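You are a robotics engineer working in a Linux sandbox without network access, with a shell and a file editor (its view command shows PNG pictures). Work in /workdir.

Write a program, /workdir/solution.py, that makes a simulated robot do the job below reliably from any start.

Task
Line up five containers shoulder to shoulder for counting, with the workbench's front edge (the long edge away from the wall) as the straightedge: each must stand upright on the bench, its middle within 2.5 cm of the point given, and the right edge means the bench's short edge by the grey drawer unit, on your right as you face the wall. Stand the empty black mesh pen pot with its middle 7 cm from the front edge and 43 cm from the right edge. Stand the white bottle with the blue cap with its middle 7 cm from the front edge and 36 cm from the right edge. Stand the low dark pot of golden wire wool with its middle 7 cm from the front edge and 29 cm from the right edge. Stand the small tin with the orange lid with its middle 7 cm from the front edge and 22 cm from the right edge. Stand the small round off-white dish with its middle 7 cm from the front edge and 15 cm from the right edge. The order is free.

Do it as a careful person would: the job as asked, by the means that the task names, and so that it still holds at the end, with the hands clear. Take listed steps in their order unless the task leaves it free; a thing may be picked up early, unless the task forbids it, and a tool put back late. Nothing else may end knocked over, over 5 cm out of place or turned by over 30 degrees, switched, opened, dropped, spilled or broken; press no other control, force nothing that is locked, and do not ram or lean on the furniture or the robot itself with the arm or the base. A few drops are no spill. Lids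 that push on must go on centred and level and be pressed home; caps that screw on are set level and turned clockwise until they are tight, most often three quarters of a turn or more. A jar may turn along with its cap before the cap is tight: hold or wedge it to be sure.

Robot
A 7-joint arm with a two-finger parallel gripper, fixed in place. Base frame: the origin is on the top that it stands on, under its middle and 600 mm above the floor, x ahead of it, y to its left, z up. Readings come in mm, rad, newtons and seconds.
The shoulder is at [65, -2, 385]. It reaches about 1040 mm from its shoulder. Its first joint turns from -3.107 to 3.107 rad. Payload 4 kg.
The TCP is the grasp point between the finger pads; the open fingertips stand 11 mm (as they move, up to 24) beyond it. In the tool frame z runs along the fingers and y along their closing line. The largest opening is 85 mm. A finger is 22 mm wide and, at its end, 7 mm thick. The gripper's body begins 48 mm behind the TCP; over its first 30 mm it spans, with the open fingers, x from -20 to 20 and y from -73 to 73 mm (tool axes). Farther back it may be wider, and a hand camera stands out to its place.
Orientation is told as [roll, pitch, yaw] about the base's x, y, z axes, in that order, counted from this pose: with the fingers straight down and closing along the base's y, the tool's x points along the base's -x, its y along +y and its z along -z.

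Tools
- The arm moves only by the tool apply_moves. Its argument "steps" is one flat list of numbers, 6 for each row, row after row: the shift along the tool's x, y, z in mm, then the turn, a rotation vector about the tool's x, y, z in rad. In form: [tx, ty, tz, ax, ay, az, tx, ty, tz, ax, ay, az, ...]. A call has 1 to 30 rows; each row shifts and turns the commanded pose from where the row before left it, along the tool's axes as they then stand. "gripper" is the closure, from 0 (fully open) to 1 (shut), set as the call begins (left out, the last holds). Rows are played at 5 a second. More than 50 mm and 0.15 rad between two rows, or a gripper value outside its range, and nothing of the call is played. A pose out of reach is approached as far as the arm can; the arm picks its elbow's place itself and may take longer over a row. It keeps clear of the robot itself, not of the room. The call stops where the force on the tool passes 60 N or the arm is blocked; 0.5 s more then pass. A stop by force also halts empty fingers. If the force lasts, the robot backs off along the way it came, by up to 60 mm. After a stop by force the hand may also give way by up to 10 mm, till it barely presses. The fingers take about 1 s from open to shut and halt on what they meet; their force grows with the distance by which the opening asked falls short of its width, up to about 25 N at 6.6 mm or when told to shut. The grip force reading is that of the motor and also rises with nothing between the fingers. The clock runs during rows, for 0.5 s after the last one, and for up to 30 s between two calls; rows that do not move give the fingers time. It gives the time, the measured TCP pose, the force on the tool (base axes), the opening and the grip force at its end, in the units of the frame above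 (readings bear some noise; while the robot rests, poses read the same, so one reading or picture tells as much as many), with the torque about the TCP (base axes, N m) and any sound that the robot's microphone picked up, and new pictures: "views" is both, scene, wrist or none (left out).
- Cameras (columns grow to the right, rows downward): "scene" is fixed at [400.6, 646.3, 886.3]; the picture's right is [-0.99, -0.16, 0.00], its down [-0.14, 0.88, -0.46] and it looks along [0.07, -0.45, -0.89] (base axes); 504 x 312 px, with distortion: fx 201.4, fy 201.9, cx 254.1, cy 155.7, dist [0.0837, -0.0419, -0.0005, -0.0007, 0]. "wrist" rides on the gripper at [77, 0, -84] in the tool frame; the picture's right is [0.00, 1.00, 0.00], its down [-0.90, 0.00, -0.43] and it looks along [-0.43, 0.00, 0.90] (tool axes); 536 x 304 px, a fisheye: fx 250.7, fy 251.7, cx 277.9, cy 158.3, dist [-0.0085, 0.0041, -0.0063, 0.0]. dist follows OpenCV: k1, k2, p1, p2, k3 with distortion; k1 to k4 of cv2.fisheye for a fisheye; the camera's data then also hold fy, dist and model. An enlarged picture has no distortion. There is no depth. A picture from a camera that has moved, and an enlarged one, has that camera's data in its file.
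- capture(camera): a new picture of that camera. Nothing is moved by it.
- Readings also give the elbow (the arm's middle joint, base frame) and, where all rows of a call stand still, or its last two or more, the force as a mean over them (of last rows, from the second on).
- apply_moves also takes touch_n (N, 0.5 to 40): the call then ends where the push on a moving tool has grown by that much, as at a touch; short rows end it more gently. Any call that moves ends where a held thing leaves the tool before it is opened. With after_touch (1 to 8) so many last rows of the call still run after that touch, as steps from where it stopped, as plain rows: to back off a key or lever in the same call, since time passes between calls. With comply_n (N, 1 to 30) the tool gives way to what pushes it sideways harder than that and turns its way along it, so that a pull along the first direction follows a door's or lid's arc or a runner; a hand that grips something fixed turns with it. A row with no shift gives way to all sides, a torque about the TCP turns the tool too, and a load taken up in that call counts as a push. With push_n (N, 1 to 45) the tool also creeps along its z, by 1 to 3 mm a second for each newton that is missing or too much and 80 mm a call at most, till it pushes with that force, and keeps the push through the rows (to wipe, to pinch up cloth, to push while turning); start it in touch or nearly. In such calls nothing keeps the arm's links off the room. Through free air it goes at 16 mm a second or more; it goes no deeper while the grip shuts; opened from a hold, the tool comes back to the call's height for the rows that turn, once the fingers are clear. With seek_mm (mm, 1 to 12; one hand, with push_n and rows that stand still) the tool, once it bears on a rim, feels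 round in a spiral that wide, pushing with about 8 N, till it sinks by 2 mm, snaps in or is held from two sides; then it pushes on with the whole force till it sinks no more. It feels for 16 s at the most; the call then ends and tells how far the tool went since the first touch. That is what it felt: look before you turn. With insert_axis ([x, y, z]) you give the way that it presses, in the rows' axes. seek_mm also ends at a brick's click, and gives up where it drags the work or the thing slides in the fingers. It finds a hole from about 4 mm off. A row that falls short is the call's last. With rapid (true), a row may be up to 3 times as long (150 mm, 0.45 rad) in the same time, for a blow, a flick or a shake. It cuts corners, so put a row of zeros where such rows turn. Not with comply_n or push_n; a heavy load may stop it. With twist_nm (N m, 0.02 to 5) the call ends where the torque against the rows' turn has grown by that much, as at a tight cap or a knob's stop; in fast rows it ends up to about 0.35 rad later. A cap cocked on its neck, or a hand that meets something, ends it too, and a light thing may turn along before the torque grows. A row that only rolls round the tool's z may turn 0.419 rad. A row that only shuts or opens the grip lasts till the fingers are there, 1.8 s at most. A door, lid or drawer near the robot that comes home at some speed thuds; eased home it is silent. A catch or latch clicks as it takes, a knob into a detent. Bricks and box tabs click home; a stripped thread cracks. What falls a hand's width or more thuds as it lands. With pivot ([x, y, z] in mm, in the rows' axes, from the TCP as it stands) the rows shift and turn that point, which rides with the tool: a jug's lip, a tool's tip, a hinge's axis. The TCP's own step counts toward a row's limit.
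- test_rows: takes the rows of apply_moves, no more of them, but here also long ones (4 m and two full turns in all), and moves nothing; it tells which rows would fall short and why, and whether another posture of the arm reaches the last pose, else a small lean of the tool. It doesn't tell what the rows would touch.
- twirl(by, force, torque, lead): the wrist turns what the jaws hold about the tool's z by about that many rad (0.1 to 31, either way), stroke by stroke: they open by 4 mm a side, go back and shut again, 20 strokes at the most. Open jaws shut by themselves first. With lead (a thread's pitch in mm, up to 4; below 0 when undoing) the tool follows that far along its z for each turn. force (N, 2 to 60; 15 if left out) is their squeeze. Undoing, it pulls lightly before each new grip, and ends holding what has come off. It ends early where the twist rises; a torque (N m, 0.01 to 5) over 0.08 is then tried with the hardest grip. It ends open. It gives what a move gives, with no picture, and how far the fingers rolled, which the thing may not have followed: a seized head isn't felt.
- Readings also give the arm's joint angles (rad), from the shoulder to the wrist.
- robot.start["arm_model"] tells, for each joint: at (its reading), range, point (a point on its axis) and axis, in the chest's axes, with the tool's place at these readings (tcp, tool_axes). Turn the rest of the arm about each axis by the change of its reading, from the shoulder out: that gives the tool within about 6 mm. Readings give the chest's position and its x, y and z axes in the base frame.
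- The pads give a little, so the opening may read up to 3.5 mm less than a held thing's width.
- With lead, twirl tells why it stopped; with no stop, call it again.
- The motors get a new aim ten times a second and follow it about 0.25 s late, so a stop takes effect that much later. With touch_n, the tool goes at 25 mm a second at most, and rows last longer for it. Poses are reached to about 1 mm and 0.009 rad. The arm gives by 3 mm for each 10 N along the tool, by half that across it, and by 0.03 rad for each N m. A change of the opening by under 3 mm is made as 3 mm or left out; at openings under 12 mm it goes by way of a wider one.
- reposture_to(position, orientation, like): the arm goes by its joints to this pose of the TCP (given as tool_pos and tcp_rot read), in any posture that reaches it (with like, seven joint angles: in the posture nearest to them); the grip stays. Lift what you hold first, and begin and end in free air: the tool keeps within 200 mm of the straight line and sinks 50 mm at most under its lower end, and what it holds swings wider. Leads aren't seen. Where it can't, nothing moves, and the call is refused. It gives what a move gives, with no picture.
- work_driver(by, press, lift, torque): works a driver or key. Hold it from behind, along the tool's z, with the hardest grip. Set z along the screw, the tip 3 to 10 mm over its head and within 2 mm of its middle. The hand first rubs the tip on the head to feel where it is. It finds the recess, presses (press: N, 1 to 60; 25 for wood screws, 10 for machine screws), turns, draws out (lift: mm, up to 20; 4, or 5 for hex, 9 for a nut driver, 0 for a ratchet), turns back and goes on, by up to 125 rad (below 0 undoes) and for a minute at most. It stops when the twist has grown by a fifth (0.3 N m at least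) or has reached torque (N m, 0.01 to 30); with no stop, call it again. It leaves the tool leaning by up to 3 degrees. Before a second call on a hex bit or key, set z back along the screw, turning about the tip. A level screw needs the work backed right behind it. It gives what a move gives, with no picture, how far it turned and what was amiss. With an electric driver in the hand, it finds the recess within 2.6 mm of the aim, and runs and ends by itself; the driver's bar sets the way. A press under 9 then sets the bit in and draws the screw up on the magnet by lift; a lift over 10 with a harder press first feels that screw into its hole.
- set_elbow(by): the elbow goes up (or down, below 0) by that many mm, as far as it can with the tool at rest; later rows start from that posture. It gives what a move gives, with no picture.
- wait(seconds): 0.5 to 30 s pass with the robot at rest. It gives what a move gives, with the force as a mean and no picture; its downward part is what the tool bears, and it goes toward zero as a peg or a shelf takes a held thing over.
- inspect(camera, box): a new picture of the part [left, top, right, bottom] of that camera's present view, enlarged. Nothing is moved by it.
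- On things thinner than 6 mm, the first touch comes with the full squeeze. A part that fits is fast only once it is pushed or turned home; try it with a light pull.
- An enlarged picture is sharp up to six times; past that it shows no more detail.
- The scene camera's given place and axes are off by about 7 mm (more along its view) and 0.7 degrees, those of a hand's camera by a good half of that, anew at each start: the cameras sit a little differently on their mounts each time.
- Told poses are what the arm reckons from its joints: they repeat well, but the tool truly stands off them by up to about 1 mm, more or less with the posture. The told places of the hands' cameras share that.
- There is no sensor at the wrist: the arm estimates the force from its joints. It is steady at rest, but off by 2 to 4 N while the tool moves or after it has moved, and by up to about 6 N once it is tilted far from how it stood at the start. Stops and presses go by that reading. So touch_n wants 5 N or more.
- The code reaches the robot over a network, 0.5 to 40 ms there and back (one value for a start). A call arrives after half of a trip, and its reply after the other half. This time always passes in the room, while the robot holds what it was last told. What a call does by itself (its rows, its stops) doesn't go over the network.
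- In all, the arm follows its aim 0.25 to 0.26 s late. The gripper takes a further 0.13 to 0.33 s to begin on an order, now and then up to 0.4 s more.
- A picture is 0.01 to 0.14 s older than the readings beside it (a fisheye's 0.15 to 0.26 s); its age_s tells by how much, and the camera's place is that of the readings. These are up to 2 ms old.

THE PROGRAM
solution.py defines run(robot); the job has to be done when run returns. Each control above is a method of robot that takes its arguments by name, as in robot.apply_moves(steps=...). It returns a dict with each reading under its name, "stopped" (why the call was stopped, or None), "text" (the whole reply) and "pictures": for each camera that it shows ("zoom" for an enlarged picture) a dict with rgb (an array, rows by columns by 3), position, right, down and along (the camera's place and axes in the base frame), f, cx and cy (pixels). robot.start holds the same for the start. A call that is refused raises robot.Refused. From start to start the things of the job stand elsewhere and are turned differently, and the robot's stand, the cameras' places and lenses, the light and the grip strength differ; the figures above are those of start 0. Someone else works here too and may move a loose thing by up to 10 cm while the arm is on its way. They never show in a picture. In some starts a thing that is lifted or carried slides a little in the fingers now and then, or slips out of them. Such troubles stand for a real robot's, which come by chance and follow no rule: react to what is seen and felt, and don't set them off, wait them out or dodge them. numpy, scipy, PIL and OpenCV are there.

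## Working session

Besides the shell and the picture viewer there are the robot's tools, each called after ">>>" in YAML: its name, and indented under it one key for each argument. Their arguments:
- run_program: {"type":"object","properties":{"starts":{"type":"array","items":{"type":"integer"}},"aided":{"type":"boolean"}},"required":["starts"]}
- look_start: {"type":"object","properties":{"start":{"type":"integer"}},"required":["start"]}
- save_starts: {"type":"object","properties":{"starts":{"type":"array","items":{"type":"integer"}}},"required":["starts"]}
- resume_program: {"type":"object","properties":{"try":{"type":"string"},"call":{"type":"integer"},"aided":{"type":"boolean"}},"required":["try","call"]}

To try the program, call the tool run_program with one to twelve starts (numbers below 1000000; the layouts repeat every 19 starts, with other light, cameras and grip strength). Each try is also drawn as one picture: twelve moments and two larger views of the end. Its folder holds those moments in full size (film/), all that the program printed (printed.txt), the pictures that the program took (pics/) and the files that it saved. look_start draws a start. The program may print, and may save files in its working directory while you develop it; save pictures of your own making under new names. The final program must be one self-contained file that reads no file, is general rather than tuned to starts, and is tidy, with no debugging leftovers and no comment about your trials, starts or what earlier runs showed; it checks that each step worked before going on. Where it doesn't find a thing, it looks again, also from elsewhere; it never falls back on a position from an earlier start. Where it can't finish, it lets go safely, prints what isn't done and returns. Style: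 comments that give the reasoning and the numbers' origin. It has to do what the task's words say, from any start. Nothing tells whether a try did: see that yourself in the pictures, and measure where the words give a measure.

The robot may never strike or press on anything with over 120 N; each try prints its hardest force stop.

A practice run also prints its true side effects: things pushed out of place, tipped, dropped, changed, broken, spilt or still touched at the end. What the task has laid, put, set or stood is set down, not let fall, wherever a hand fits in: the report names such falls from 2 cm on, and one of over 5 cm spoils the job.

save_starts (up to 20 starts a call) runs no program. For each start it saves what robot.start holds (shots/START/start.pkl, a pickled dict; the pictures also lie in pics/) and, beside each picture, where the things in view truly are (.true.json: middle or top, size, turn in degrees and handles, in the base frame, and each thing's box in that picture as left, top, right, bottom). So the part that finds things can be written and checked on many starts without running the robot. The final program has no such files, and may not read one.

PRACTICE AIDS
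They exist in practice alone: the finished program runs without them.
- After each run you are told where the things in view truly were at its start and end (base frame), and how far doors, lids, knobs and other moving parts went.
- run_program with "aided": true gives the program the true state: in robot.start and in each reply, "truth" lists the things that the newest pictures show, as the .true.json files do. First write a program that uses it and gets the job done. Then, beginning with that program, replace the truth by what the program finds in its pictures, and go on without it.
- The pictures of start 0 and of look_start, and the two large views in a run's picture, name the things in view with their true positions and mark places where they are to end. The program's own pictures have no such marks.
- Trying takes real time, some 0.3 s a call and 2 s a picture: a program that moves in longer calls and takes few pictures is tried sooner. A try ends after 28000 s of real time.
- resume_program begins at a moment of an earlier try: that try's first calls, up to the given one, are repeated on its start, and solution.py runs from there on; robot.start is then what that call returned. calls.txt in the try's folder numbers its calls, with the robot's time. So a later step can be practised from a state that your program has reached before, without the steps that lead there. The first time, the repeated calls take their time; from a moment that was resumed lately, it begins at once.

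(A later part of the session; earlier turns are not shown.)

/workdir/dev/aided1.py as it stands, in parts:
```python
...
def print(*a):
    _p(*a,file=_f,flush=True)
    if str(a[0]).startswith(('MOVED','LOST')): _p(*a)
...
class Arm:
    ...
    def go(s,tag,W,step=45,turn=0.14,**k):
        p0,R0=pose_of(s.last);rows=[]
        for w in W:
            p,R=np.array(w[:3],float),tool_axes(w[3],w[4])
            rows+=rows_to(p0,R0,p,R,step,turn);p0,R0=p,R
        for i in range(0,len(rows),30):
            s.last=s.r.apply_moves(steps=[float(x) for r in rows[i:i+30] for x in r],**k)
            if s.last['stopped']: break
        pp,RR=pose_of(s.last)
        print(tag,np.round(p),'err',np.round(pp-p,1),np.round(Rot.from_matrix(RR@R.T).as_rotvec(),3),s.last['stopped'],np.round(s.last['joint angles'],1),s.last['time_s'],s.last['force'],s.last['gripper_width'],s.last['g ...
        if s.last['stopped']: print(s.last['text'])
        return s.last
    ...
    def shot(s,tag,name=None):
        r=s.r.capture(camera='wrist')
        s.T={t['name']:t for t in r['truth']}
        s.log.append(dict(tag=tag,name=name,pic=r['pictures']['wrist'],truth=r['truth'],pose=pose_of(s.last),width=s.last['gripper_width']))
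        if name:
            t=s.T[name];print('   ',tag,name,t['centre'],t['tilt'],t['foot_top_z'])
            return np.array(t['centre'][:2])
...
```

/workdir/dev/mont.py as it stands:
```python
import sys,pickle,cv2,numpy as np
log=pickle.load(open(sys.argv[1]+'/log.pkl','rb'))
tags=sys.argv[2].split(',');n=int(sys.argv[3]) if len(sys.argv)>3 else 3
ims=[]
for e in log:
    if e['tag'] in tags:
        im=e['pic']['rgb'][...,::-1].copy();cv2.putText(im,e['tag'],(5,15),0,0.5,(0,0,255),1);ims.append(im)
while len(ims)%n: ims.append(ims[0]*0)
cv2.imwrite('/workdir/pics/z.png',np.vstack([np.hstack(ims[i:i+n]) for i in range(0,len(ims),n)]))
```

```bash
cd /workdir/runs; f(){ grep -vE "^(force|torque|gripper_|joint|elbow|chest|tcp_rot|tool_pos|time_s|stopped in)" $1 | sed -E 's/\[ ?-?0\.[0-9 ]+ +-?0\.[0-9 ]+ +-?0\.[0-9 ]+\]//' | cut -c1-260; }; f 006_start1/dbg.txt | sed -n 5,14p; echo; f 006_start18/dbg.txt | grep -B7 "MOVED LATE"; grep -n -B3 -A16 "^in \[916" 006_start18/dbg.txt | grep -E "force|tool_pos"; cd ../dev; python3 mont.py ../runs/006_start18 look,at,gripped >/dev/null; python3 -c "
import cv2
im=cv2.imread('/workdir/pics/z.png');cv2.imwrite('/workdir/pics/z.png',im[-304:])"
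```

```text
over [314. 281. 350.] err [ 9.6 10.4  9.5]  None [ 0.6 -0.1 -0.2  2.5  0.2 -0.1 -0.2] 17.3 [-1.3, -3.5, 0.0] 85.1 0.1
    over alcohol bottle [352.0, 324.0, 215.0] 0 [160.0, 270.0]
look [314. 281. 303.] err [ 9.7 10.3 53.6]  None [ 0.4 -0.1 -0.4  2.5  0.4 -0.2 -0.4] 18.4 [-2.9, -1.8, 2.3] 85.1 0.1
    look alcohol bottle [352.0, 324.0, 215.0] 0 [160.0, 270.0]
tilt 50.0
entry [329. 298. 249.] err [ -5.7  -6.8 104.9]  None [ 0.1 -0.1 -0.6  2.5  0.5 -0.2 -0.5] 19.6 [-4.3, -3.3, 1.5] 85.1 0.0
in [352. 324. 220.] err [-25.9 -29.1 123.8]  None [-0.8 -0.2 -1.3  2.5  1.1 -0.4 -1. ] 21.2 [-2.1, -4.2, 0.1] 85.1 0.1
    at alcohol bottle [352.0, 324.0, 215.0] 0 [160.0, 270.0]
grip 1 0.0 22.2 23.1 [-2.2, -4.2, 0.1]
    gripped alcohol bottle [352.0, 324.0, 215.0] 0 [160.0, 270.0]

    over alcohol dish [916.0, 6.0, 173.0] 0 [160.0, 185.0]
look [879.   6. 273.] err [-0.4 -1.7 -0.6]  None [ 0.3  1.2  1.1  0.8 -1.2  1.1  0.4] 113.5 [-0.4, -1.4, 0.0] 85.1 0.1
    look alcohol dish [916.0, 6.0, 173.0] 0 [160.0, 185.0]
tilt 29.999999999999996
entry [894.   6. 222.] err [ 0.3 -0.2  1. ]  None [ 0.3  1.2  1.1  0.8 -1.2  1.   0.4] 114.6 [-1.0, -1.4, 0.2] 85.1 0.1
in [916.   6. 183.] err [-1.8  3.1 18.4]  stopped in row 10: the force on the tool changed by as much as was asked; the commanded pose now lies on the row's line, as far along as the tool got [ 0.2  1.3  1.1  0.6 -1.2  1.   0.4] 117.1 [-0.4, -0.1, -0.3] 85.1 0
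    at alcohol dish [947.0, 90.0, 174.0] 3 [159.0, 189.0]
MOVED LATE
159:in [916.   6. 183.] err [-1.8  3.1 18.4] [ 0.006 -0.005  0.005] stopped in row 10: the force on the tool changed by as much as was asked; the commanded pose now lies on the row's line, as far along as the tool got [ 0.2  1.3  1.1  0.6 -1.2  1.   0.4] 117.1 [-0.4, -0.1, -0.3] 85.1 0.1
161-tool_pos: [914.2, 9.1, 201.4]
163-force: [-0.4, -0.1, -0.3]
166-gripper_force: 0.1
172-stopped in row 10: the force on the tool changed by as much as was asked; the commanded pose now lies on the row's line, as far along as the tool got
```

View /workdir/pics/z.png

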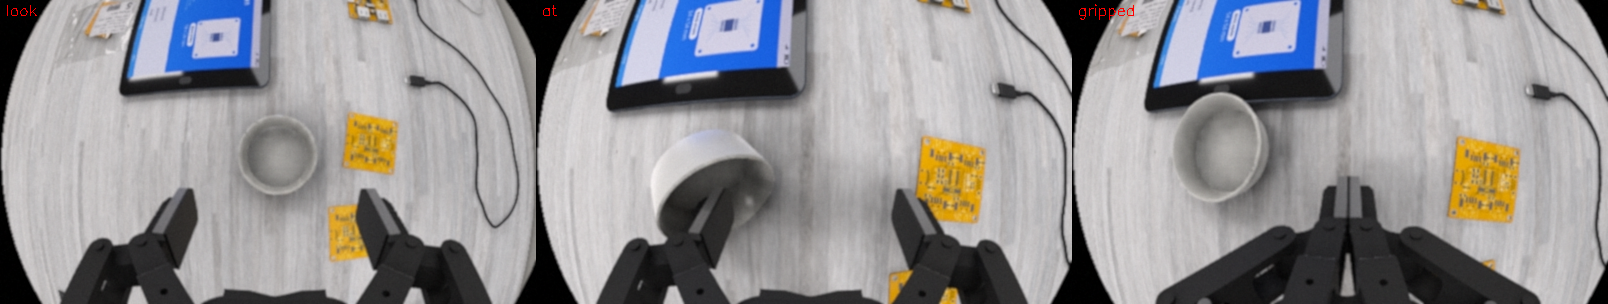

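```bash
cd /workdir/dev; cat > data.py <<'EOF'
import pickle,glob,numpy as np,cv2
NAMES={'pen pot':'pen pot','bottle':'alcohol bottle','wool pot':'tip cleaner pot','tin':'sealed tin of flux','dish':'alcohol dish'}
def runs(pat=('005','006')):
    return sorted(d for p in pat for d in glob.glob(f'/workdir/runs/{p}_start*'))
def load(d): return pickle.load(open(d+'/log.pkl','rb'))
def truth(e):
    T={t['name']:t for t in e['truth']}
    return {k:T[v] for k,v in NAMES.items() if v in T}
def proj(c,P):
    d=np.asarray(P,float)-c['position'];x=d@c['right'];y=d@c['down'];z=d@c['along']
    r=np.hypot(x,y)+1e-9;t=np.arctan2(r,z);k=c['dist']
    s=t*(1+k[0]*t**2+k[1]*t**4+k[2]*t**6+k[3]*t**8)/r
    return np.stack([c['cx']+c['f']*x*s,c['cy']+c['fy']*y*s],-1)
EOF
cat > crops.py <<'EOF'
from data import *
rows=[]
for d in runs():
    log=load(d);row=[]
    for n,z in (('dish',25),('pen pot',98)):
      for e in [e for e in log if e['tag']=='survey'][1:4]+[e for e in log if e['tag'] in('look','at') and e['name']==NAMES[n]][:2]:
        c=truth(e)[n]['centre'];g=np.arange(-56,56,1.)
        X,Y=np.meshgrid(g,g);P=np.stack([c[0]-Y,c[1]-X,0*X+160+z],-1)
        uv=proj(e['pic'],P).astype(np.float32)
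        row.append(cv2.remap(e['pic']['rgb'][...,::-1],uv[...,0],uv[...,1],cv2.INTER_CUBIC))
    rows.append(np.hstack(row))
cv2.imwrite('../pics/z.png',np.vstack(rows[:11]))
EOF
python3 crops.py
```

```text
(no output)
```

View /workdir/pics/z.png

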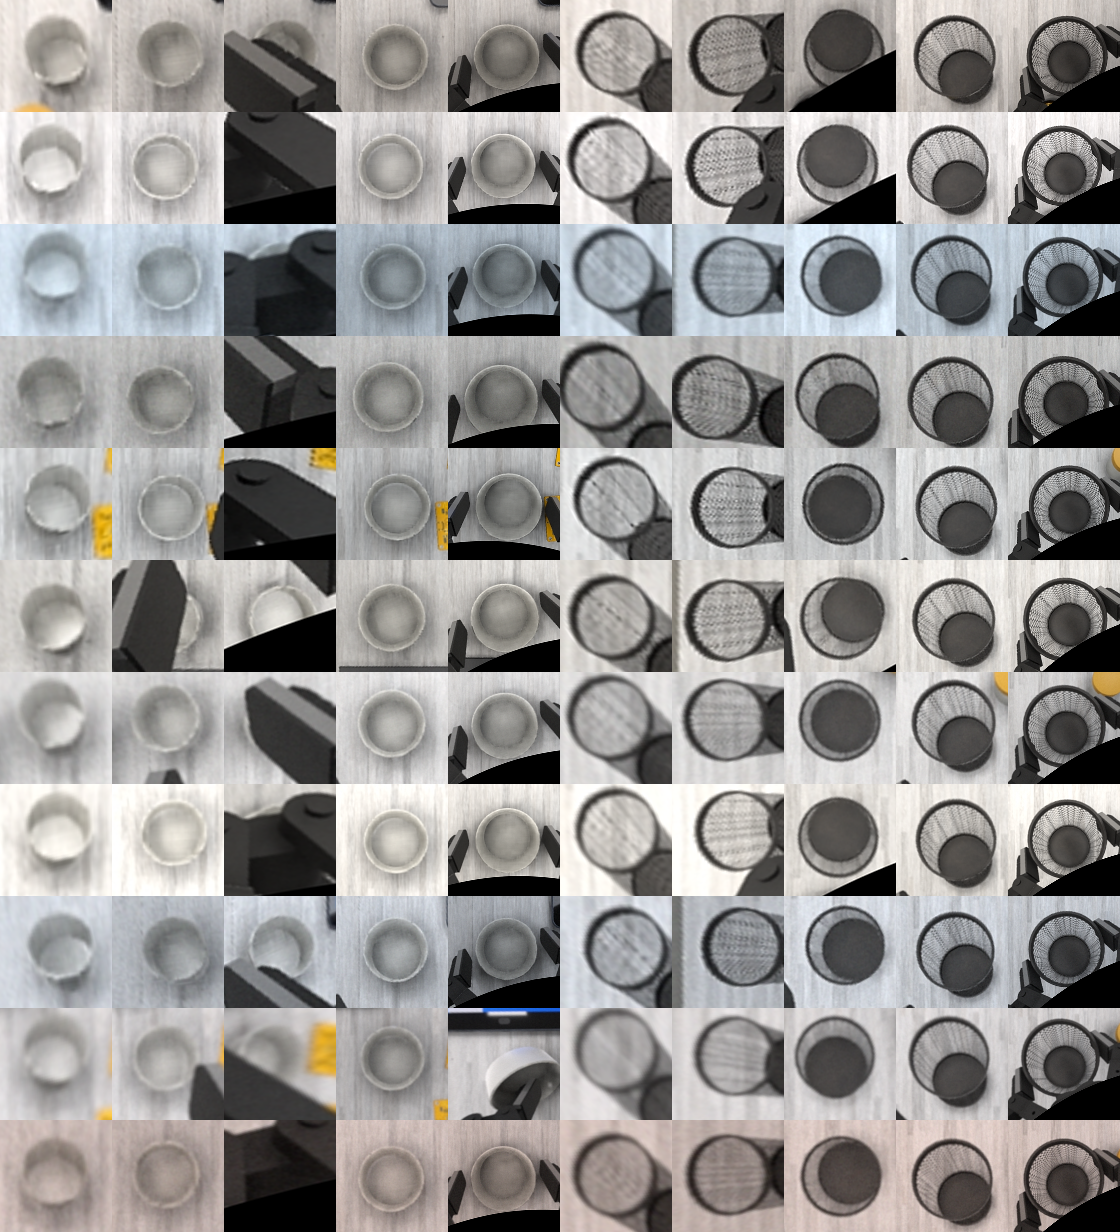

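```bash
cd /workdir/dev; cat > prof.py <<'EOF'
# joint fit of camera offset (6) for start 0 from zoom pictures is done later; here: side-on slices to read the profiles
from data import *
log=pickle.load(open('../runs/003_start0/log.pkl','rb'))
Z=[r for r in log if 'zoom' in r['pictures']][:5]
def pj(c,P):
    d=P-c['position'];z=d@c['along'];return np.stack([c['cx']+c['f']*(d@c['right'])/z,c['cy']+c['f']*(d@c['down'])/z],-1)
M={'pen pot':[(40,98),(37,98),(40,91),(39,0),(39,6)],'bottle':[(14.5,114),(14.5,97),(23,75),(23,2)],'wool pot':[(34,30),(31,30),(32,0)],'tin':[(27,38),(27,30),(26,0)],'dish':[(33,25),(31,25),(29,0)]}
from scipy.optimize import minimize
out=[]
for (n,cs),r in zip(M.items(),Z):
    c=r['pictures']['zoom'];t=truth(r)[n]['centre'];a=np.linspace(0,2*np.pi,72,endpoint=False)
    im=c['rgb'][...,::-1];g=cv2.GaussianBlur(im.astype(np.float32),(0,0),1.2)
    mag=np.sqrt((cv2.Sobel(g,-1,1,0)**2+cv2.Sobel(g,-1,0,1)**2).sum(-1))
    ring=lambda rr,z,xy:pj(c,np.stack([xy[0]+rr*np.cos(a),xy[1]+rr*np.sin(a),160+z+0*a],-1))
    best=max(((np.sqrt(mag[tuple(np.clip(ring(*cs[0],(t[0]+dx,t[1]+dy)).round().astype(int),0,535).T[::-1])]).mean(),dx,dy) for dx in np.arange(-10,10,.25) for dy in np.arange(-10,10,.25)))
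    print(n,best);xy=(t[0]+best[1],t[1]+best[2])
    m=pj(c,np.array([*xy,160+cs[0][1]/2]));s=2.0 if n=='pen pot' else 2.6
    A=np.array([[s,0,220-s*m[0]],[0,s,280-s*m[1]]])
    im=cv2.warpAffine(im,A,(440,560),flags=cv2.INTER_CUBIC)
    for rr,z in cs:
        for u in ring(rr,z,xy): cv2.circle(im,tuple((A@[*u,1]).round().astype(int).tolist()),1,(0,0,255),-1)
    out.append(im)
cv2.imwrite('../pics/z.png',np.vstack([np.hstack(out[:3]),np.hstack(out[3:]+[out[0]*0])]))
EOF
python3 prof.py
```

```text
pen pot (np.float32(15.678382), np.float64(0.5), np.float64(-0.75))
bottle (np.float32(15.978106), np.float64(1.25), np.float64(-1.5))
wool pot (np.float32(16.398476), np.float64(0.25), np.float64(-2.0))
tin (np.float32(13.924763), np.float64(1.0), np.float64(-2.0))
dish (np.float32(10.630812), np.float64(-0.25), np.float64(-2.5))
```

View /workdir/pics/z.png

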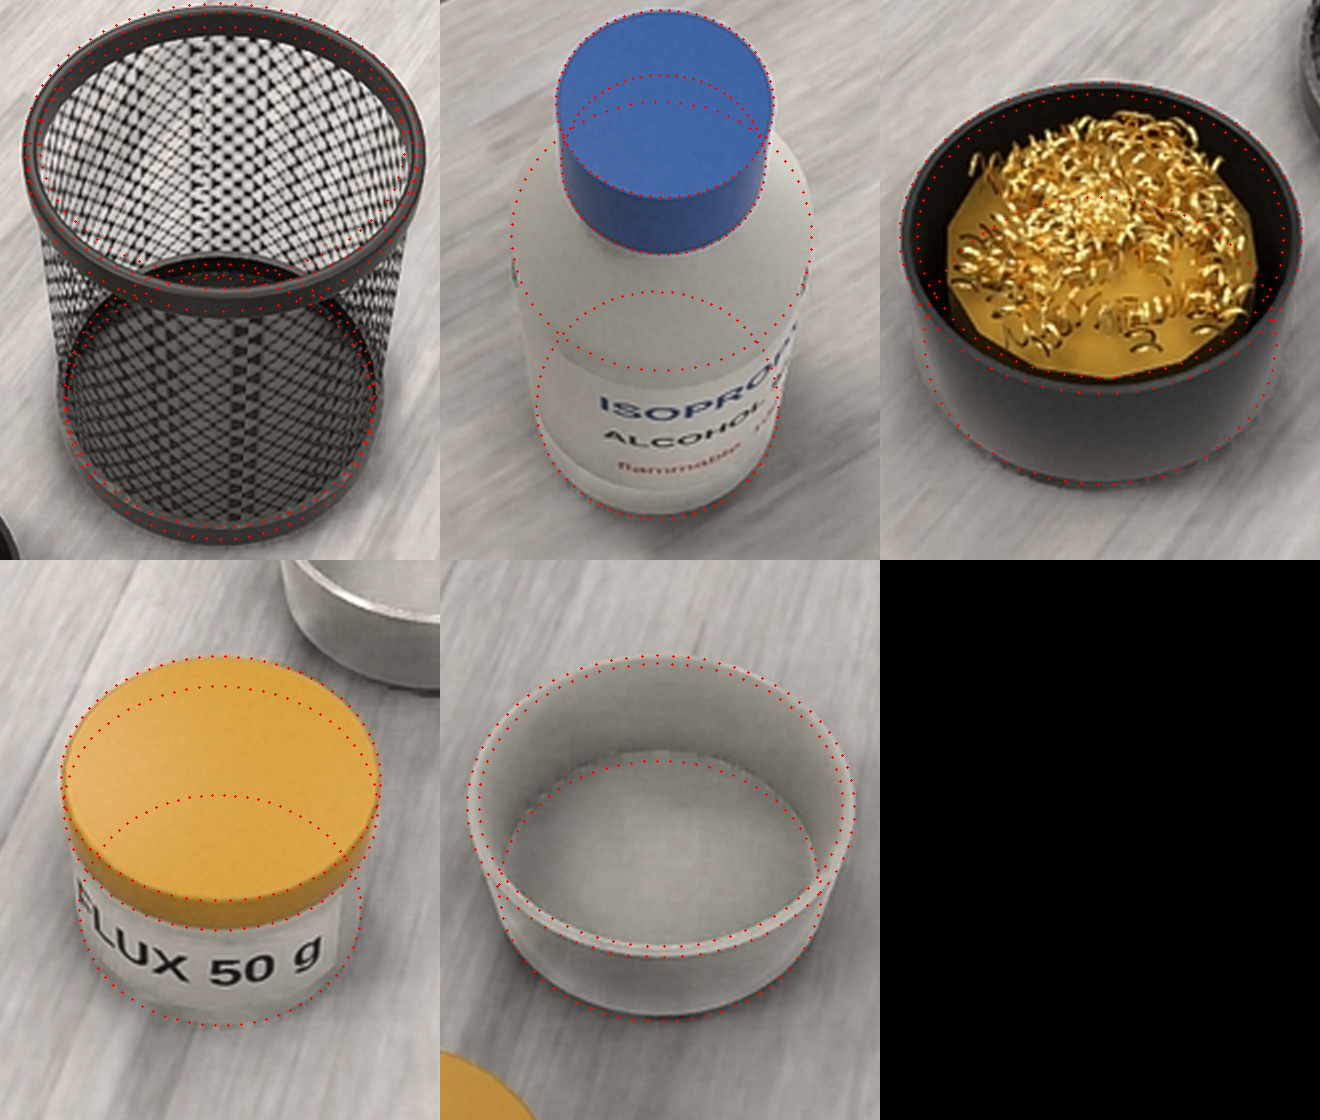

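```bash
cd /workdir/dev; cat > p1_head.py <<'EOF'
"""Line up five containers along the workbench's front edge.

The hand camera does all the seeing. The program calibrates it on the fingertips, finds the
bench's edges and the containers, and then moves one container at a time: it plans a grasp and
a low way round the clutter, watches the container until the fingers are about it, sets it down
by touch and measures where it stands. Whatever is not on its point is taken up again.

Lengths are in mm and angles in rad. A pose is [x, y, z, heading, lean]: the TCP in the base
frame, the compass direction in which the fingers point, and their angle from straight down.
The jaws always close level, with the camera on the upper side.
"""
from dataclasses import dataclass

import cv2
import numpy as np
from scipy import ndimage
from scipy.optimize import least_squares
from scipy.spatial.transform import Rotation

# ---------------------------------------------------------------------------- the job

BENCH_Z = 160.0       # a 760 mm bench, seen from the robot's 600 mm stand
BENCH_DEPTH = 1000.0  # from its front edge to its back edge
ROW_V = 70.0          # the row's distance from the front edge, as the task gives it
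UP = np.array([0.0, 0.0, 1.0])


@dataclass(frozen=True)
class Edge:
    """A circle on a container at which a picture channel changes."""
    radius: float
    height: float
    side: str     # where it shows: "far" from the camera, "near" to it or "all" round
    channel: str
    kind: str     # going outward the channel "rises", "falls" or has a "ridge"


@dataclass(frozen=True)
class Container:
    name: str
    row_u: float        # its point's distance from the right edge, as the task gives it
    tiers: tuple        # its outline as stacked cylinders: (radius, top)
    grip_height: float  # above its centre of mass, so that it hangs upright
    edges: tuple

    @property
    def radius(self):
        return self.tiers[0][0]

    @property
    def height(self):
        return self.tiers[-1][1]


# The sizes are the containers' own, measured on enlarged pictures. The bottle is held by its
# body and not by the cap; the others flare toward the top and are held across rim or lid.
PEN_POT = Container("pen pot", 430.0, ((40.0, 98.0),), 88.0, (
    Edge(40.0, 97.5, "far", "light", "rises"), Edge(40.0, 90.5, "near", "light", "rises"),
    Edge(37.0, 90.5, "far", "light", "falls"), Edge(37.0, 97.5, "near", "light", "falls")))
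BOTTLE = Container("bottle", 360.0, ((23.0, 88.0), (14.5, 114.0)), 60.0, (
    Edge(14.5, 114.0, "far", "warmth", "rises"), Edge(14.5, 97.0, "near", "warmth", "rises")))
WOOL_POT = Container("wool pot", 290.0, ((34.0, 32.0),), 23.0, (
    Edge(34.0, 30.0, "far", "light", "rises"), Edge(32.0, 0.0, "near", "light", "rises")))
TIN = Container("tin", 220.0, ((27.0, 38.0),), 28.0, (
    Edge(27.0, 38.0, "far", "warmth", "falls"), Edge(27.0, 30.0, "near", "warmth", "falls")))
DISH = Container("dish", 150.0, ((33.0, 25.0),), 23.0, (
    Edge(32.0, 25.0, "all", "light", "ridge"),))
# The hand leans in from the robot's side, so the row is best filled from its far end; the
# bottle goes first because it tends to stand where the others have to pass.
CONTAINERS = (BOTTLE, PEN_POT, WOOL_POT, TIN, DISH)


class Trouble(Exception):
    """A step did not work out; the hand has to let go and look again."""


# ---------------------------------------------------------------------------- hand and arm

OPEN = 85.0
FINGERS_DOWN = np.diag([-1.0, 1.0, -1.0])  # the tool's axes where roll, pitch and yaw are zero


def turn(vector):
    return Rotation.from_rotvec(vector).as_matrix()


def wrap(angle):
    return (angle + np.pi) % (2 * np.pi) - np.pi


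def compass(angle):
    """Level unit vectors."""
    angle = np.asarray(angle, float)
    return np.stack([np.cos(angle), np.sin(angle), np.zeros_like(angle)], -1)


def on_bench(xy, height=0.0):
    return np.array([xy[0], xy[1], BENCH_Z + height])


def tool_axes(heading, lean):
    """The tool's x, y and z as columns."""
    heading, lean = np.broadcast_arrays(heading, lean)
    ahead, cos, sin = compass(heading), np.cos(lean)[..., None], np.sin(lean)[..., None]
    return np.stack([cos * ahead + sin * UP, np.cross(ahead, UP), sin * ahead - cos * UP], -1)


def tool_of(reading):
    axes = Rotation.from_euler("xyz", reading["tcp_rot"]).as_matrix() @ FINGERS_DOWN
    return np.array(reading["tool_pos"], float), axes


def finger_boxes(opening):
    """Fingers and palm as (low corner, high corner) in the tool frame.

    Each finger swings on 57 mm links, which takes its tip from 11 mm beyond the TCP when open
    to 24 mm when shut. The other sizes are the data sheet's, or read off side views.
    """
    half = opening / 2
    tip = np.sqrt(57.15 ** 2 - (half - 4.9) ** 2) - 32.0
    pad = [(-11, half, tip - 38), (11, half + 7.5, tip)]
    back = [(-13.5, half + 5, tip - 50), (13.5, half + 14, tip - 20)]
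    knuckle = [(-19.5, half + 1, tip - 59), (19.5, half + 15, tip - 42)]
    link = [(-19.5, half - 10, tip - 70), (19.5, half + 1, tip - 50)]
    boxes = [np.array([(-20, -max(half + 30.5, 62), -80), (20, max(half + 30.5, 62), -48)])]
    for box in np.array([pad, back, knuckle, link], float):
        boxes += [box, np.sort(box * [1, -1, 1], axis=0)]
    return boxes


EOF
cat > p2_see.py <<'EOF'
# ---------------------------------------------------------------------------- pictures

class View:
    """One picture of the hand camera, with the pose of that camera and of the hand."""

    def __init__(self, picture, reading, mount, cast=None):
        self.picture = picture
        self.tcp, self.tool = tool_of(reading)
        self.opening = float(reading["gripper_width"])
        self.set_mount(mount)
        rgb = picture["rgb"].astype(np.float32)
        grey = rgb.mean(-1)
        if cast is None:
            # The bench is grey and fills the bright part of any view from above, so it tells
            # the camera's colour cast. Clipped pixels tell nothing.
            good = (rgb.max(-1) < 250) & (grey > 0.5 * np.percentile(grey, 90))
            cast = np.median(rgb[good] / grey[good, None], axis=0)
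        self.cast = cast
        rgb = rgb / cast / np.percentile(grey, 80)
        red, blue = rgb[..., 0], rgb[..., 2]
        self.channels = {"light": rgb.mean(-1).astype(np.float32),  # about 1 on the bench
                         "warmth": ((red - blue) / (red + blue + 0.2)).astype(np.float32)}

    def set_mount(self, mount):
        """Correct the told camera pose by a shift and a rotation vector in the tool's axes."""
        told = np.array([self.picture[key] for key in ("right", "down", "along")]).T
        self.origin = self.picture["position"] + self.tool @ mount[:3]
        self.axes = turn(self.tool @ mount[3:]) @ told

    def project(self, points):
        """Columns and rows of base-frame points; far outside where the lens can't see them."""
        lens = self.picture
        x, y, z = np.moveaxis((points - self.origin) @ self.axes, -1, 0)
        radial = np.hypot(x, y) + 1e-9
        angle = np.arctan2(radial, z)
        if lens.get("model") == "fisheye":
            bend = 1 + sum(k * angle ** (2 * i + 2) for i, k in enumerate(lens["dist"]))
            scale = angle * bend / radial
        else:
            scale = 1 / np.maximum(z, 1e-3)
        column = lens["cx"] + lens["f"] * x * scale
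        row = lens["cy"] + lens.get("fy", lens["f"]) * y * scale
        return np.where(angle < 1.04, column, -1e4), row  # the image circle ends at 1.07 rad

    def hidden(self, points):
        """Whether the hand stands between the camera and these points."""
        eye = (self.origin - self.tcp) @ self.tool
        rays = ((points - self.origin) @ self.tool).astype(np.float32) + np.float32(1e-6)
        inverse = [1 / rays[..., i] for i in range(3)]
        hidden = np.zeros(rays.shape[:-1], bool)
        for low, high in finger_boxes(self.opening):
            enter, leave = np.float32(0), np.float32(1)
            for i in range(3):
                a = np.float32(low[i] - 1.5 - eye[i]) * inverse[i]
                b = np.float32(high[i] + 1.5 - eye[i]) * inverse[i]
                enter = np.maximum(enter, np.minimum(a, b))
                leave = np.minimum(leave, np.maximum(a, b))
            hidden |= enter < leave
        return hidden

    def sample(self, points, channels, mask_hand=True):
        """The channels at a 2-D array of points, NaN where the picture doesn't show them."""
        column, row = (a.astype(np.float32) for a in self.project(points))
        if mask_hand:
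            column[self.hidden(points)] = -1e4
        return [cv2.remap(self.channels[name], column, row, cv2.INTER_LINEAR,
                          borderValue=float("nan")) for name in channels]

    def pixel_size(self, point):
        return np.linalg.norm(point - self.origin) / self.picture["f"]


def ring_mean(image, cell, inner, outer):
    """Each cell's mean over a ring about it; NaN where less than half of the ring is seen."""
    reach = int(outer / cell) + 1
    distance = cell * np.hypot(*np.mgrid[-reach:reach + 1, -reach:reach + 1])
    ring = ((distance >= inner) & (distance <= outer)).astype(np.float32)
    ring /= ring.sum()
    total, seen = (cv2.filter2D(a, -1, ring, borderType=cv2.BORDER_CONSTANT) for a in (
        np.nan_to_num(image), np.isfinite(image).astype(np.float32)))
    return np.where(seen > 0.5, total / np.maximum(seen, 0.5), np.nan)


def ramp(value, low, high):
    return np.clip((value - low) / (high - low), 0, 1)


def likeness(view, thing, feet, cell):
    """How well the picture fits this container standing at each of a grid of places, 0 to 1.

    The picture is laid onto the level of the container's top, where it is a circle of known
    size from any side. The limits lie between the container's colours and the bench's.
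    """
    def level(height):
        return view.sample(feet + height * UP, ("light", "warmth"))

    def ring(image, inner, outer):
        return ring_mean(image.astype(np.float32), cell, inner, outer)

    if thing is BOTTLE:    # a small blue disc with no blue around it, on something white
        blue = ramp(-level(106)[1], 0.08, 0.25)
        return ring(blue, 0, 12) * (1 - ramp(ring(blue, 22, 32), 0.1, 0.45))
    if thing is TIN:       # an orange disc with neither orange nor a black rim around it
        light, warmth = level(35)
        orange, dark = ramp(warmth, 0.12, 0.3), ramp(-light, -0.45, -0.3)
        return (ring(orange, 0, 24) * (1 - ramp(ring(orange, 31, 37), 0.05, 0.6))
                * (1 - ramp(ring(dark, 26, 33), 0.25, 0.6)))
    if thing is WOOL_POT:  # a golden disc inside a black rim
        light, warmth = level(28)
        return (ring(ramp(warmth, 0.12, 0.3), 0, 21)
                * ramp(ring(ramp(-light, -0.55, -0.35), 29, 34), 0.2, 0.8))
    if thing is PEN_POT:   # a thin dark rim, high above a dark disc
        light = level(94)[0]
        beside = (ring(light, 26, 32) + ring(light, 45, 51)) / 2
        foot = ring(ramp(-level(2)[0], -0.6, -0.4), 0, 34)
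        return ramp(1 - ring(light, 36.5, 40.5) / beside, 0.05, 0.6) * ramp(foot, 0.5, 0.9)
    # The dish is as grey as the bench: all that marks it is shading that runs in rings, whereas
    # the bench's grain runs straight. Slopes are capped so that faint ones count as well.
    light, warmth = level(22)
    smooth = cv2.GaussianBlur(np.log(light + 0.05), (0, 0), 1.5 / cell)
    slope = (np.gradient(smooth, axis=1) * 1j + np.gradient(smooth, axis=0)) / cell
    doubled = np.nan_to_num(slope ** 2 / (np.abs(slope) ** 2 + 0.006 ** 2))
    reach = int(38 / cell)
    x, y = cell * np.mgrid[-reach:reach + 1, -reach:reach + 1]
    band = (np.hypot(x, y) > 23) & (np.hypot(x, y) < 36)
    kernel = band * np.exp(2j * np.arctan2(y, x)) / band.sum()
    rings = sum(cv2.filter2D(part(doubled).astype(np.float32), -1, part(kernel))
                for part in (np.real, np.imag))
    foreign = np.maximum(ramp(np.abs(warmth), 0.1, 0.2), ramp(-light, -0.45, -0.3))
    return ramp(rings, 0, 0.5) * (1 - ramp(ring(foreign, 0, 33), 0.05, 0.3))


def edge_points(view, thing, foot, axes, span):
    """Where the picture shows the container's edges, within span of where they are expected.

    Gives the rays to the points found, their circles' radii and heights, and the share of the
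    outline that was open to view.
    """
    outward = compass(np.linspace(0, 2 * np.pi, 72, endpoint=False)) @ axes.T
    blur = max(0.9 * view.pixel_size(foot + thing.height * UP), 0.35)
    step = blur / 3
    count = int((span + 5 * blur) / step)
    offsets = step * np.arange(-count, count + 1)
    rays, circles, visible, total = [], [], 0, 0
    for edge in thing.edges:
        circle = foot + edge.height * axes[:, 2] + edge.radius * outward
        facing = np.sum((view.origin - circle) * outward, axis=1) > 0
        chosen = {"near": facing, "far": ~facing, "all": facing | ~facing}[edge.side]
        if not chosen.any():
            continue
        points = circle[chosen, None] + offsets[:, None] * outward[chosen, None]
        profile, = view.sample(points, (edge.channel,))
        if edge.kind == "ridge":
            width = max(blur, 0.8) / step
            bent = np.log(ndimage.uniform_filter1d(np.nan_to_num(profile, nan=1), 3, 0) + 0.05)
            bent[np.isnan(profile)] = np.nan
            response = -ndimage.gaussian_filter1d(bent, width, order=2, truncate=3) * width ** 2
            least = 0.004
        else:
            response = ndimage.gaussian_filter1d(profile, 3, order=1, truncate=3) * 3
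            response *= 1 if edge.kind == "rises" else -1
            least = 0.025
        total += len(points)
        visible += np.isfinite(response[:, count]).sum()
        response = np.nan_to_num(response, nan=np.inf)
        inner = response[:, 1:-1]
        peak = (inner > response[:, :-2]) & (inner >= response[:, 2:]) & (inner > least)
        peak &= np.isfinite(inner) & (np.abs(offsets[1:-1]) <= span)
        best = np.argmax(np.where(peak, inner, 0), axis=1) + 1
        for i in np.flatnonzero(peak.any(axis=1)):
            before, top, after = response[i, best[i] - 1:best[i] + 2]
            between = step * 0.5 * (before - after) / (before - 2 * top + after)
            rays.append(points[i, best[i]] + between * outward[chosen][i] - view.origin)
            circles.append((edge.radius, edge.height))
    return np.reshape(rays, (-1, 3)), np.reshape(circles, (-1, 2)), visible, total


def edge_misses(view, rays, circles, foot, axis):
    """By how much each ray passes outside its circle, for a container with this foot and axis."""
    centres = foot + circles[:, 1:] * axis - view.origin
    hits = rays * ((centres @ axis) / (rays @ axis))[:, None]
    return np.linalg.norm(hits - centres, axis=1) - circles[:, 0]


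@dataclass
class Fit:
    foot: np.ndarray  # the middle of the container's underside
    tip: float        # its turn about the jaws' closing line
    support: float    # the share of its visible edges that lie where the fit puts them
    visible: float    # the share of its edges that is open to view


def fit_outline(view, thing, foot, span, held=False):
    """Fit a container's edges, starting within span of its foot.

    One that stands can only be elsewhere on the bench. One that is held can also have slid up
    or down, or have tipped about the closing line.
    """
    foot, hinge, tip = np.array(foot, float), view.tool[:, 1], 0.0
    near = max(0.7, 0.8 * view.pixel_size(foot + thing.height * UP))

    def placed(change):
        if not held:
            return foot + [change[0], change[1], 0], 0.0
        return foot + change[:3], tip + change[3] / 100

    for width in (span, max(span / 2, 2 * near), 2 * near):
        rays, circles, visible, total = edge_points(view, thing, foot, turn(hinge * tip), width)
        if len(rays) < 12:
            return Fit(foot, tip, 0.0, visible / total)

        def misses(change):
            new_foot, new_tip = placed(change)
            axis = turn(hinge * new_tip)[:, 2]
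            return np.r_[edge_misses(view, rays, circles, new_foot, axis), 0.02 * change]

        change = least_squares(misses, np.zeros(4 if held else 2), loss="cauchy",
                               f_scale=width / 4, max_nfev=20).x
        agree = np.sum(np.abs(misses(change)[:len(rays)]) < near)
        foot, tip = placed(change)
    return Fit(foot, tip, min(agree / max(visible, 1), 1.0), visible / total)


def sightings(view, thing, low, high):
    """Likely places of a standing container within a box of the bench: (score, fit), best first."""
    cell = 2.0
    x, y = np.meshgrid(*(np.arange(a - 60, b + 60, cell) for a, b in zip(low, high)),
                       indexing="ij")
    feet = np.stack([x, y, np.full_like(x, BENCH_Z)], -1)
    score = cv2.GaussianBlur(np.nan_to_num(likeness(view, thing, feet, cell)), (0, 0), 1.0)
    # In views flatter than 25 degrees, rims run together with what lies behind them.
    away = np.hypot(x - view.origin[0], y - view.origin[1])
    score[away > (view.origin[2] - BENCH_Z - thing.height) / np.tan(0.44)] = 0
    found = []
    for _ in range(3):
        best = np.unravel_index(np.argmax(score), score.shape)
        if score[best] < 0.15:
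            break
        fit = fit_outline(view, thing, feet[best], 7.0)
        found.append((float(score[best]), fit))
        score[np.hypot(x - x[best], y - y[best]) < 30] = 0
    return sorted(found, key=lambda sighting: -sighting[0] * sighting[1].support)


EOF
cat > vt.py <<'EOF'
import sys,time
exec(open('/workdir/dev/p1_head.py').read());exec(open('/workdir/dev/p2_see.py').read())
from data import runs,load,truth,NAMES,pickle
TH={t.name:t for t in CONTAINERS}
def mk(e,mount=np.zeros(6),cast=None):
    p,R=e['pose'];rd={'tool_pos':p,'tcp_rot':Rotation.from_matrix(R@FINGERS_DOWN).as_euler('xyz'),'gripper_width':e['width']}
    return View(e['pic'],rd,mount,cast)
EOF
cat > calib_truth.py <<'EOF'
from vt import *
np.set_printoptions(precision=2,suppress=True,linewidth=150)
out={}
for d in runs():
    log=load(d);mount=np.zeros(6);cast=mk(log[2]).cast
    for span in (8,3):
        obs=[]
        for e in log:
            if e['tag'] not in('survey','over','look','at','placed','final'): continue
            v=mk(e,mount,cast)
            for n,t in truth(e).items():
                if t['tilt']>0 or n=='dish': continue
                foot=on_bench(t['centre']);c,r=v.project(foot+TH[n].height*UP)
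                if not(30<c<506 and 20<r<260) or np.linalg.norm(foot-v.origin)>550: continue
                f=fit_outline(v,TH[n],foot,span)
                if f.support<0.7 or f.visible<0.7: continue
                rays,cir,_,_=edge_points(v,TH[n],f.foot,np.eye(3),1.5)
                obs.append((v,rays@v.axes,cir,foot,n))
        def res(m):
            o=[]
            for v,rays,cir,foot,n in obs:
                v.set_mount(m*[1,1,1,.01,.01,.01]);o.append(edge_misses(v,rays@v.axes.T,cir,foot,UP))
            return np.concatenate(o)
        s=least_squares(res,mount*[1,1,1,100,100,100],loss='soft_l1');mount=s.x*[1,1,1,.01,.01,.01]
    r=res(s.x);k=np.cumsum([0]+[len(o[1]) for o in obs])
    bias={}
    for i,o in enumerate(obs):
        for c in np.unique(o[2],axis=0):
            bias.setdefault((o[4],*c.tolist()),[]).extend(r[k[i]:k[i+1]][(o[2]==c).all(1)])
    print(d[-11:],len(obs),mount[:3],np.degrees(mount[3:]),r.std().round(2),np.array([np.median(bias[b]) for b in sorted(bias)]))
    out[d]=mount
print(sorted(bias))
pickle.dump(out,open('mounts.pkl','wb'))
EOF
time python3 calib_truth.py
```

```text
/005_start0 19 [ 1.44 -3.28  2.22] [-0.3  -0.52 -0.17] 0.7 [-0.44 -0.11 -0.55 -0.3   0.02 -0.4 ]
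/005_start4 18 [-1.3  -0.28 -4.36] [-0.52 -0.01 -0.05] 1.38 [-0.56  0.02  0.48  0.87  0.98 -0.33 -0.76 -0.3  -0.79 -0.14]
/006_start1 8 [-0.56 -0.28 -3.24] [-0.09 -0.33  0.22] 0.8 [ 0.68  0.91  0.23  0.11 -0.94 -0.12  0.21]
006_start10 21 [-1.67  3.28 14.3 ] [-0.29 -0.44 -0.08] 1.71 [-0.42  0.06  0.22  1.91  0.75 -0.71 -1.95 -0.08  0.08 -0.6 ]
006_start11 25 [ 0.82 -4.34  1.99] [-0.23  0.16 -0.2 ] 0.86 [-0.5   0.11  0.27  1.24  0.92 -0.59 -1.15 -0.37  0.49 -0.35]
006_start13 22 [0.13 0.66 5.12] [-0.15 -0.06 -0.03] 1.48 [-0.45  0.    0.35  1.2   0.83 -0.65 -1.74  0.24 -0.41 -0.27]
006_start14 19 [-0.69 -1.19  1.39] [ 0.12 -1.1  -0.31] 1.25 [-0.78  0.02 -0.72 -0.14 -0.29 -0.44]
006_start15 18 [ 2.45 -3.14 -1.49] [-0.   -0.37 -0.33] 1.89 [-0.68  0.13 -0.49  3.91  2.62 -1.69  0.31  0.04 -1.93 -0.15]
006_start17 26 [ 3.9  -3.24 -6.5 ] [ 0.2  -0.39 -0.06] 0.81 [-0.55 -0.18  0.63  1.49  0.63 -0.11 -1.04 -0.27  0.25 -0.48]
006_start18 2 [ 6.03 40.88  0.65] [ 5.81 -2.65  3.98] 0.55 [-0.14  0.24  1.07  0.23]
/006_start2 13 [2.46 3.09 0.63] [ 0.09 -0.34  0.33] 0.87 [-0.58 -0.04  0.38  0.64  0.05  0.4  -1.05 -0.1  -0.27]
/006_start3 6 [ 1.62  1.25 -4.45] [ 0.43  0.18 -0.83] 1.2 [-0.48 -0.55  0.94  0.63 -0.05  0.65 -0.83 -0.64 -0.18 -0.52]
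/006_start6 7 [-1.48 -1.5  -2.46] [ 0.13 -0.09 -0.05] 0.63 [-0.57 -0.16  0.97  0.52  0.01  0.24  0.09 -0.31 -0.74]
/006_start7 20 [-2.07 -1.09  5.22] [-0.67  0.18 -0.15] 0.98 [-0.33 -0.04 -1.48 -0.22 -0.7  -0.46]
[('bottle', 14.5, 97.0), ('bottle', 14.5, 114.0), ('tin', 27.0, 30.0), ('tin', 27.0, 38.0), ('wool pot', 32.0, 0.0), ('wool pot', 34.0, 30.0)]
real	0m21.966s
user	0m22.432s
sys	0m0.220s
```

```bash
cd /workdir/dev; cat > show.py <<'EOF'
from vt import *
def draw(v,th,f,s=1):
    im=v.picture['rgb'][...,::-1].copy()
    c,r=np.meshgrid(np.arange(0,im.shape[1],1.),np.arange(0,im.shape[0],1.))
    rays,cir,_,_=edge_points(v,th,f.foot,turn(v.tool[:,1]*f.tip),2.0)
    for a,b in zip(*v.project(rays+v.origin)): cv2.circle(im,(int(round(a)),int(round(b))),1,(0,0,255),-1)
    for lo,hi in finger_boxes(v.opening):
        for i in range(3):
            for a in (lo,hi):
                for b in (lo,hi):
                    P=np.zeros((30,3));P[:,i]=np.linspace(lo[i],hi[i],30);P[:,(i+1)%3]=a[(i+1)%3];P[:,(i+2)%3]=b[(i+2)%3]
                    for x,y in zip(*v.project(P@v.tool.T+v.tcp)):
                        if 0<=x<im.shape[1]-1 and 0<=y<im.shape[0]-1: im[int(round(y)),int(round(x))]=(0,255,0)
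    cv2.putText(im,f'{f.support:.2f} {f.visible:.2f} {np.degrees(f.tip):.1f}',(5,15),0,0.5,(0,0,255),1)
    return im
if __name__=='__main__':
    log=load('/workdir/runs/006_start'+sys.argv[1]);cast=mk(log[2]).cast;ims=[]
    inv={v:k for k,v in NAMES.items()}
    for e in log:
        if e['tag'] in('look','at','carried') and e['name'] in ('pen pot','tip cleaner pot','alcohol dish'):
            n=inv[e['name']];t=truth(e)[n];v=mk(e,cast=cast);foot=np.array([*t['centre'][:2],t['foot_top_z'][0]])
            f=fit_outline(v,TH[n],foot,8,held=e['tag']=='carried');print(e['tag'],n,(f.foot-foot).round(1))
            ims.append(draw(v,TH[n],f))
    cv2.imwrite('../pics/z.png',np.vstack([np.hstack(ims[i:i+3]) for i in range(0,9,3)]))
EOF
python3 show.py 10
```

```text
look pen pot [-3.5  1.5  0. ]
at pen pot [-3.2  1.5  0. ]
carried pen pot [-12.7  -6.2  -7.7]
look wool pot [-2.4  1.4  0. ]
at wool pot [-4.3 -0.6  0. ]
carried wool pot [ 3.3  4.5 -0.3]
look dish [-3.8  2.   0. ]
at dish [-6.9 -0.6  0. ]
carried dish [6.9 5.3 5.9]
```

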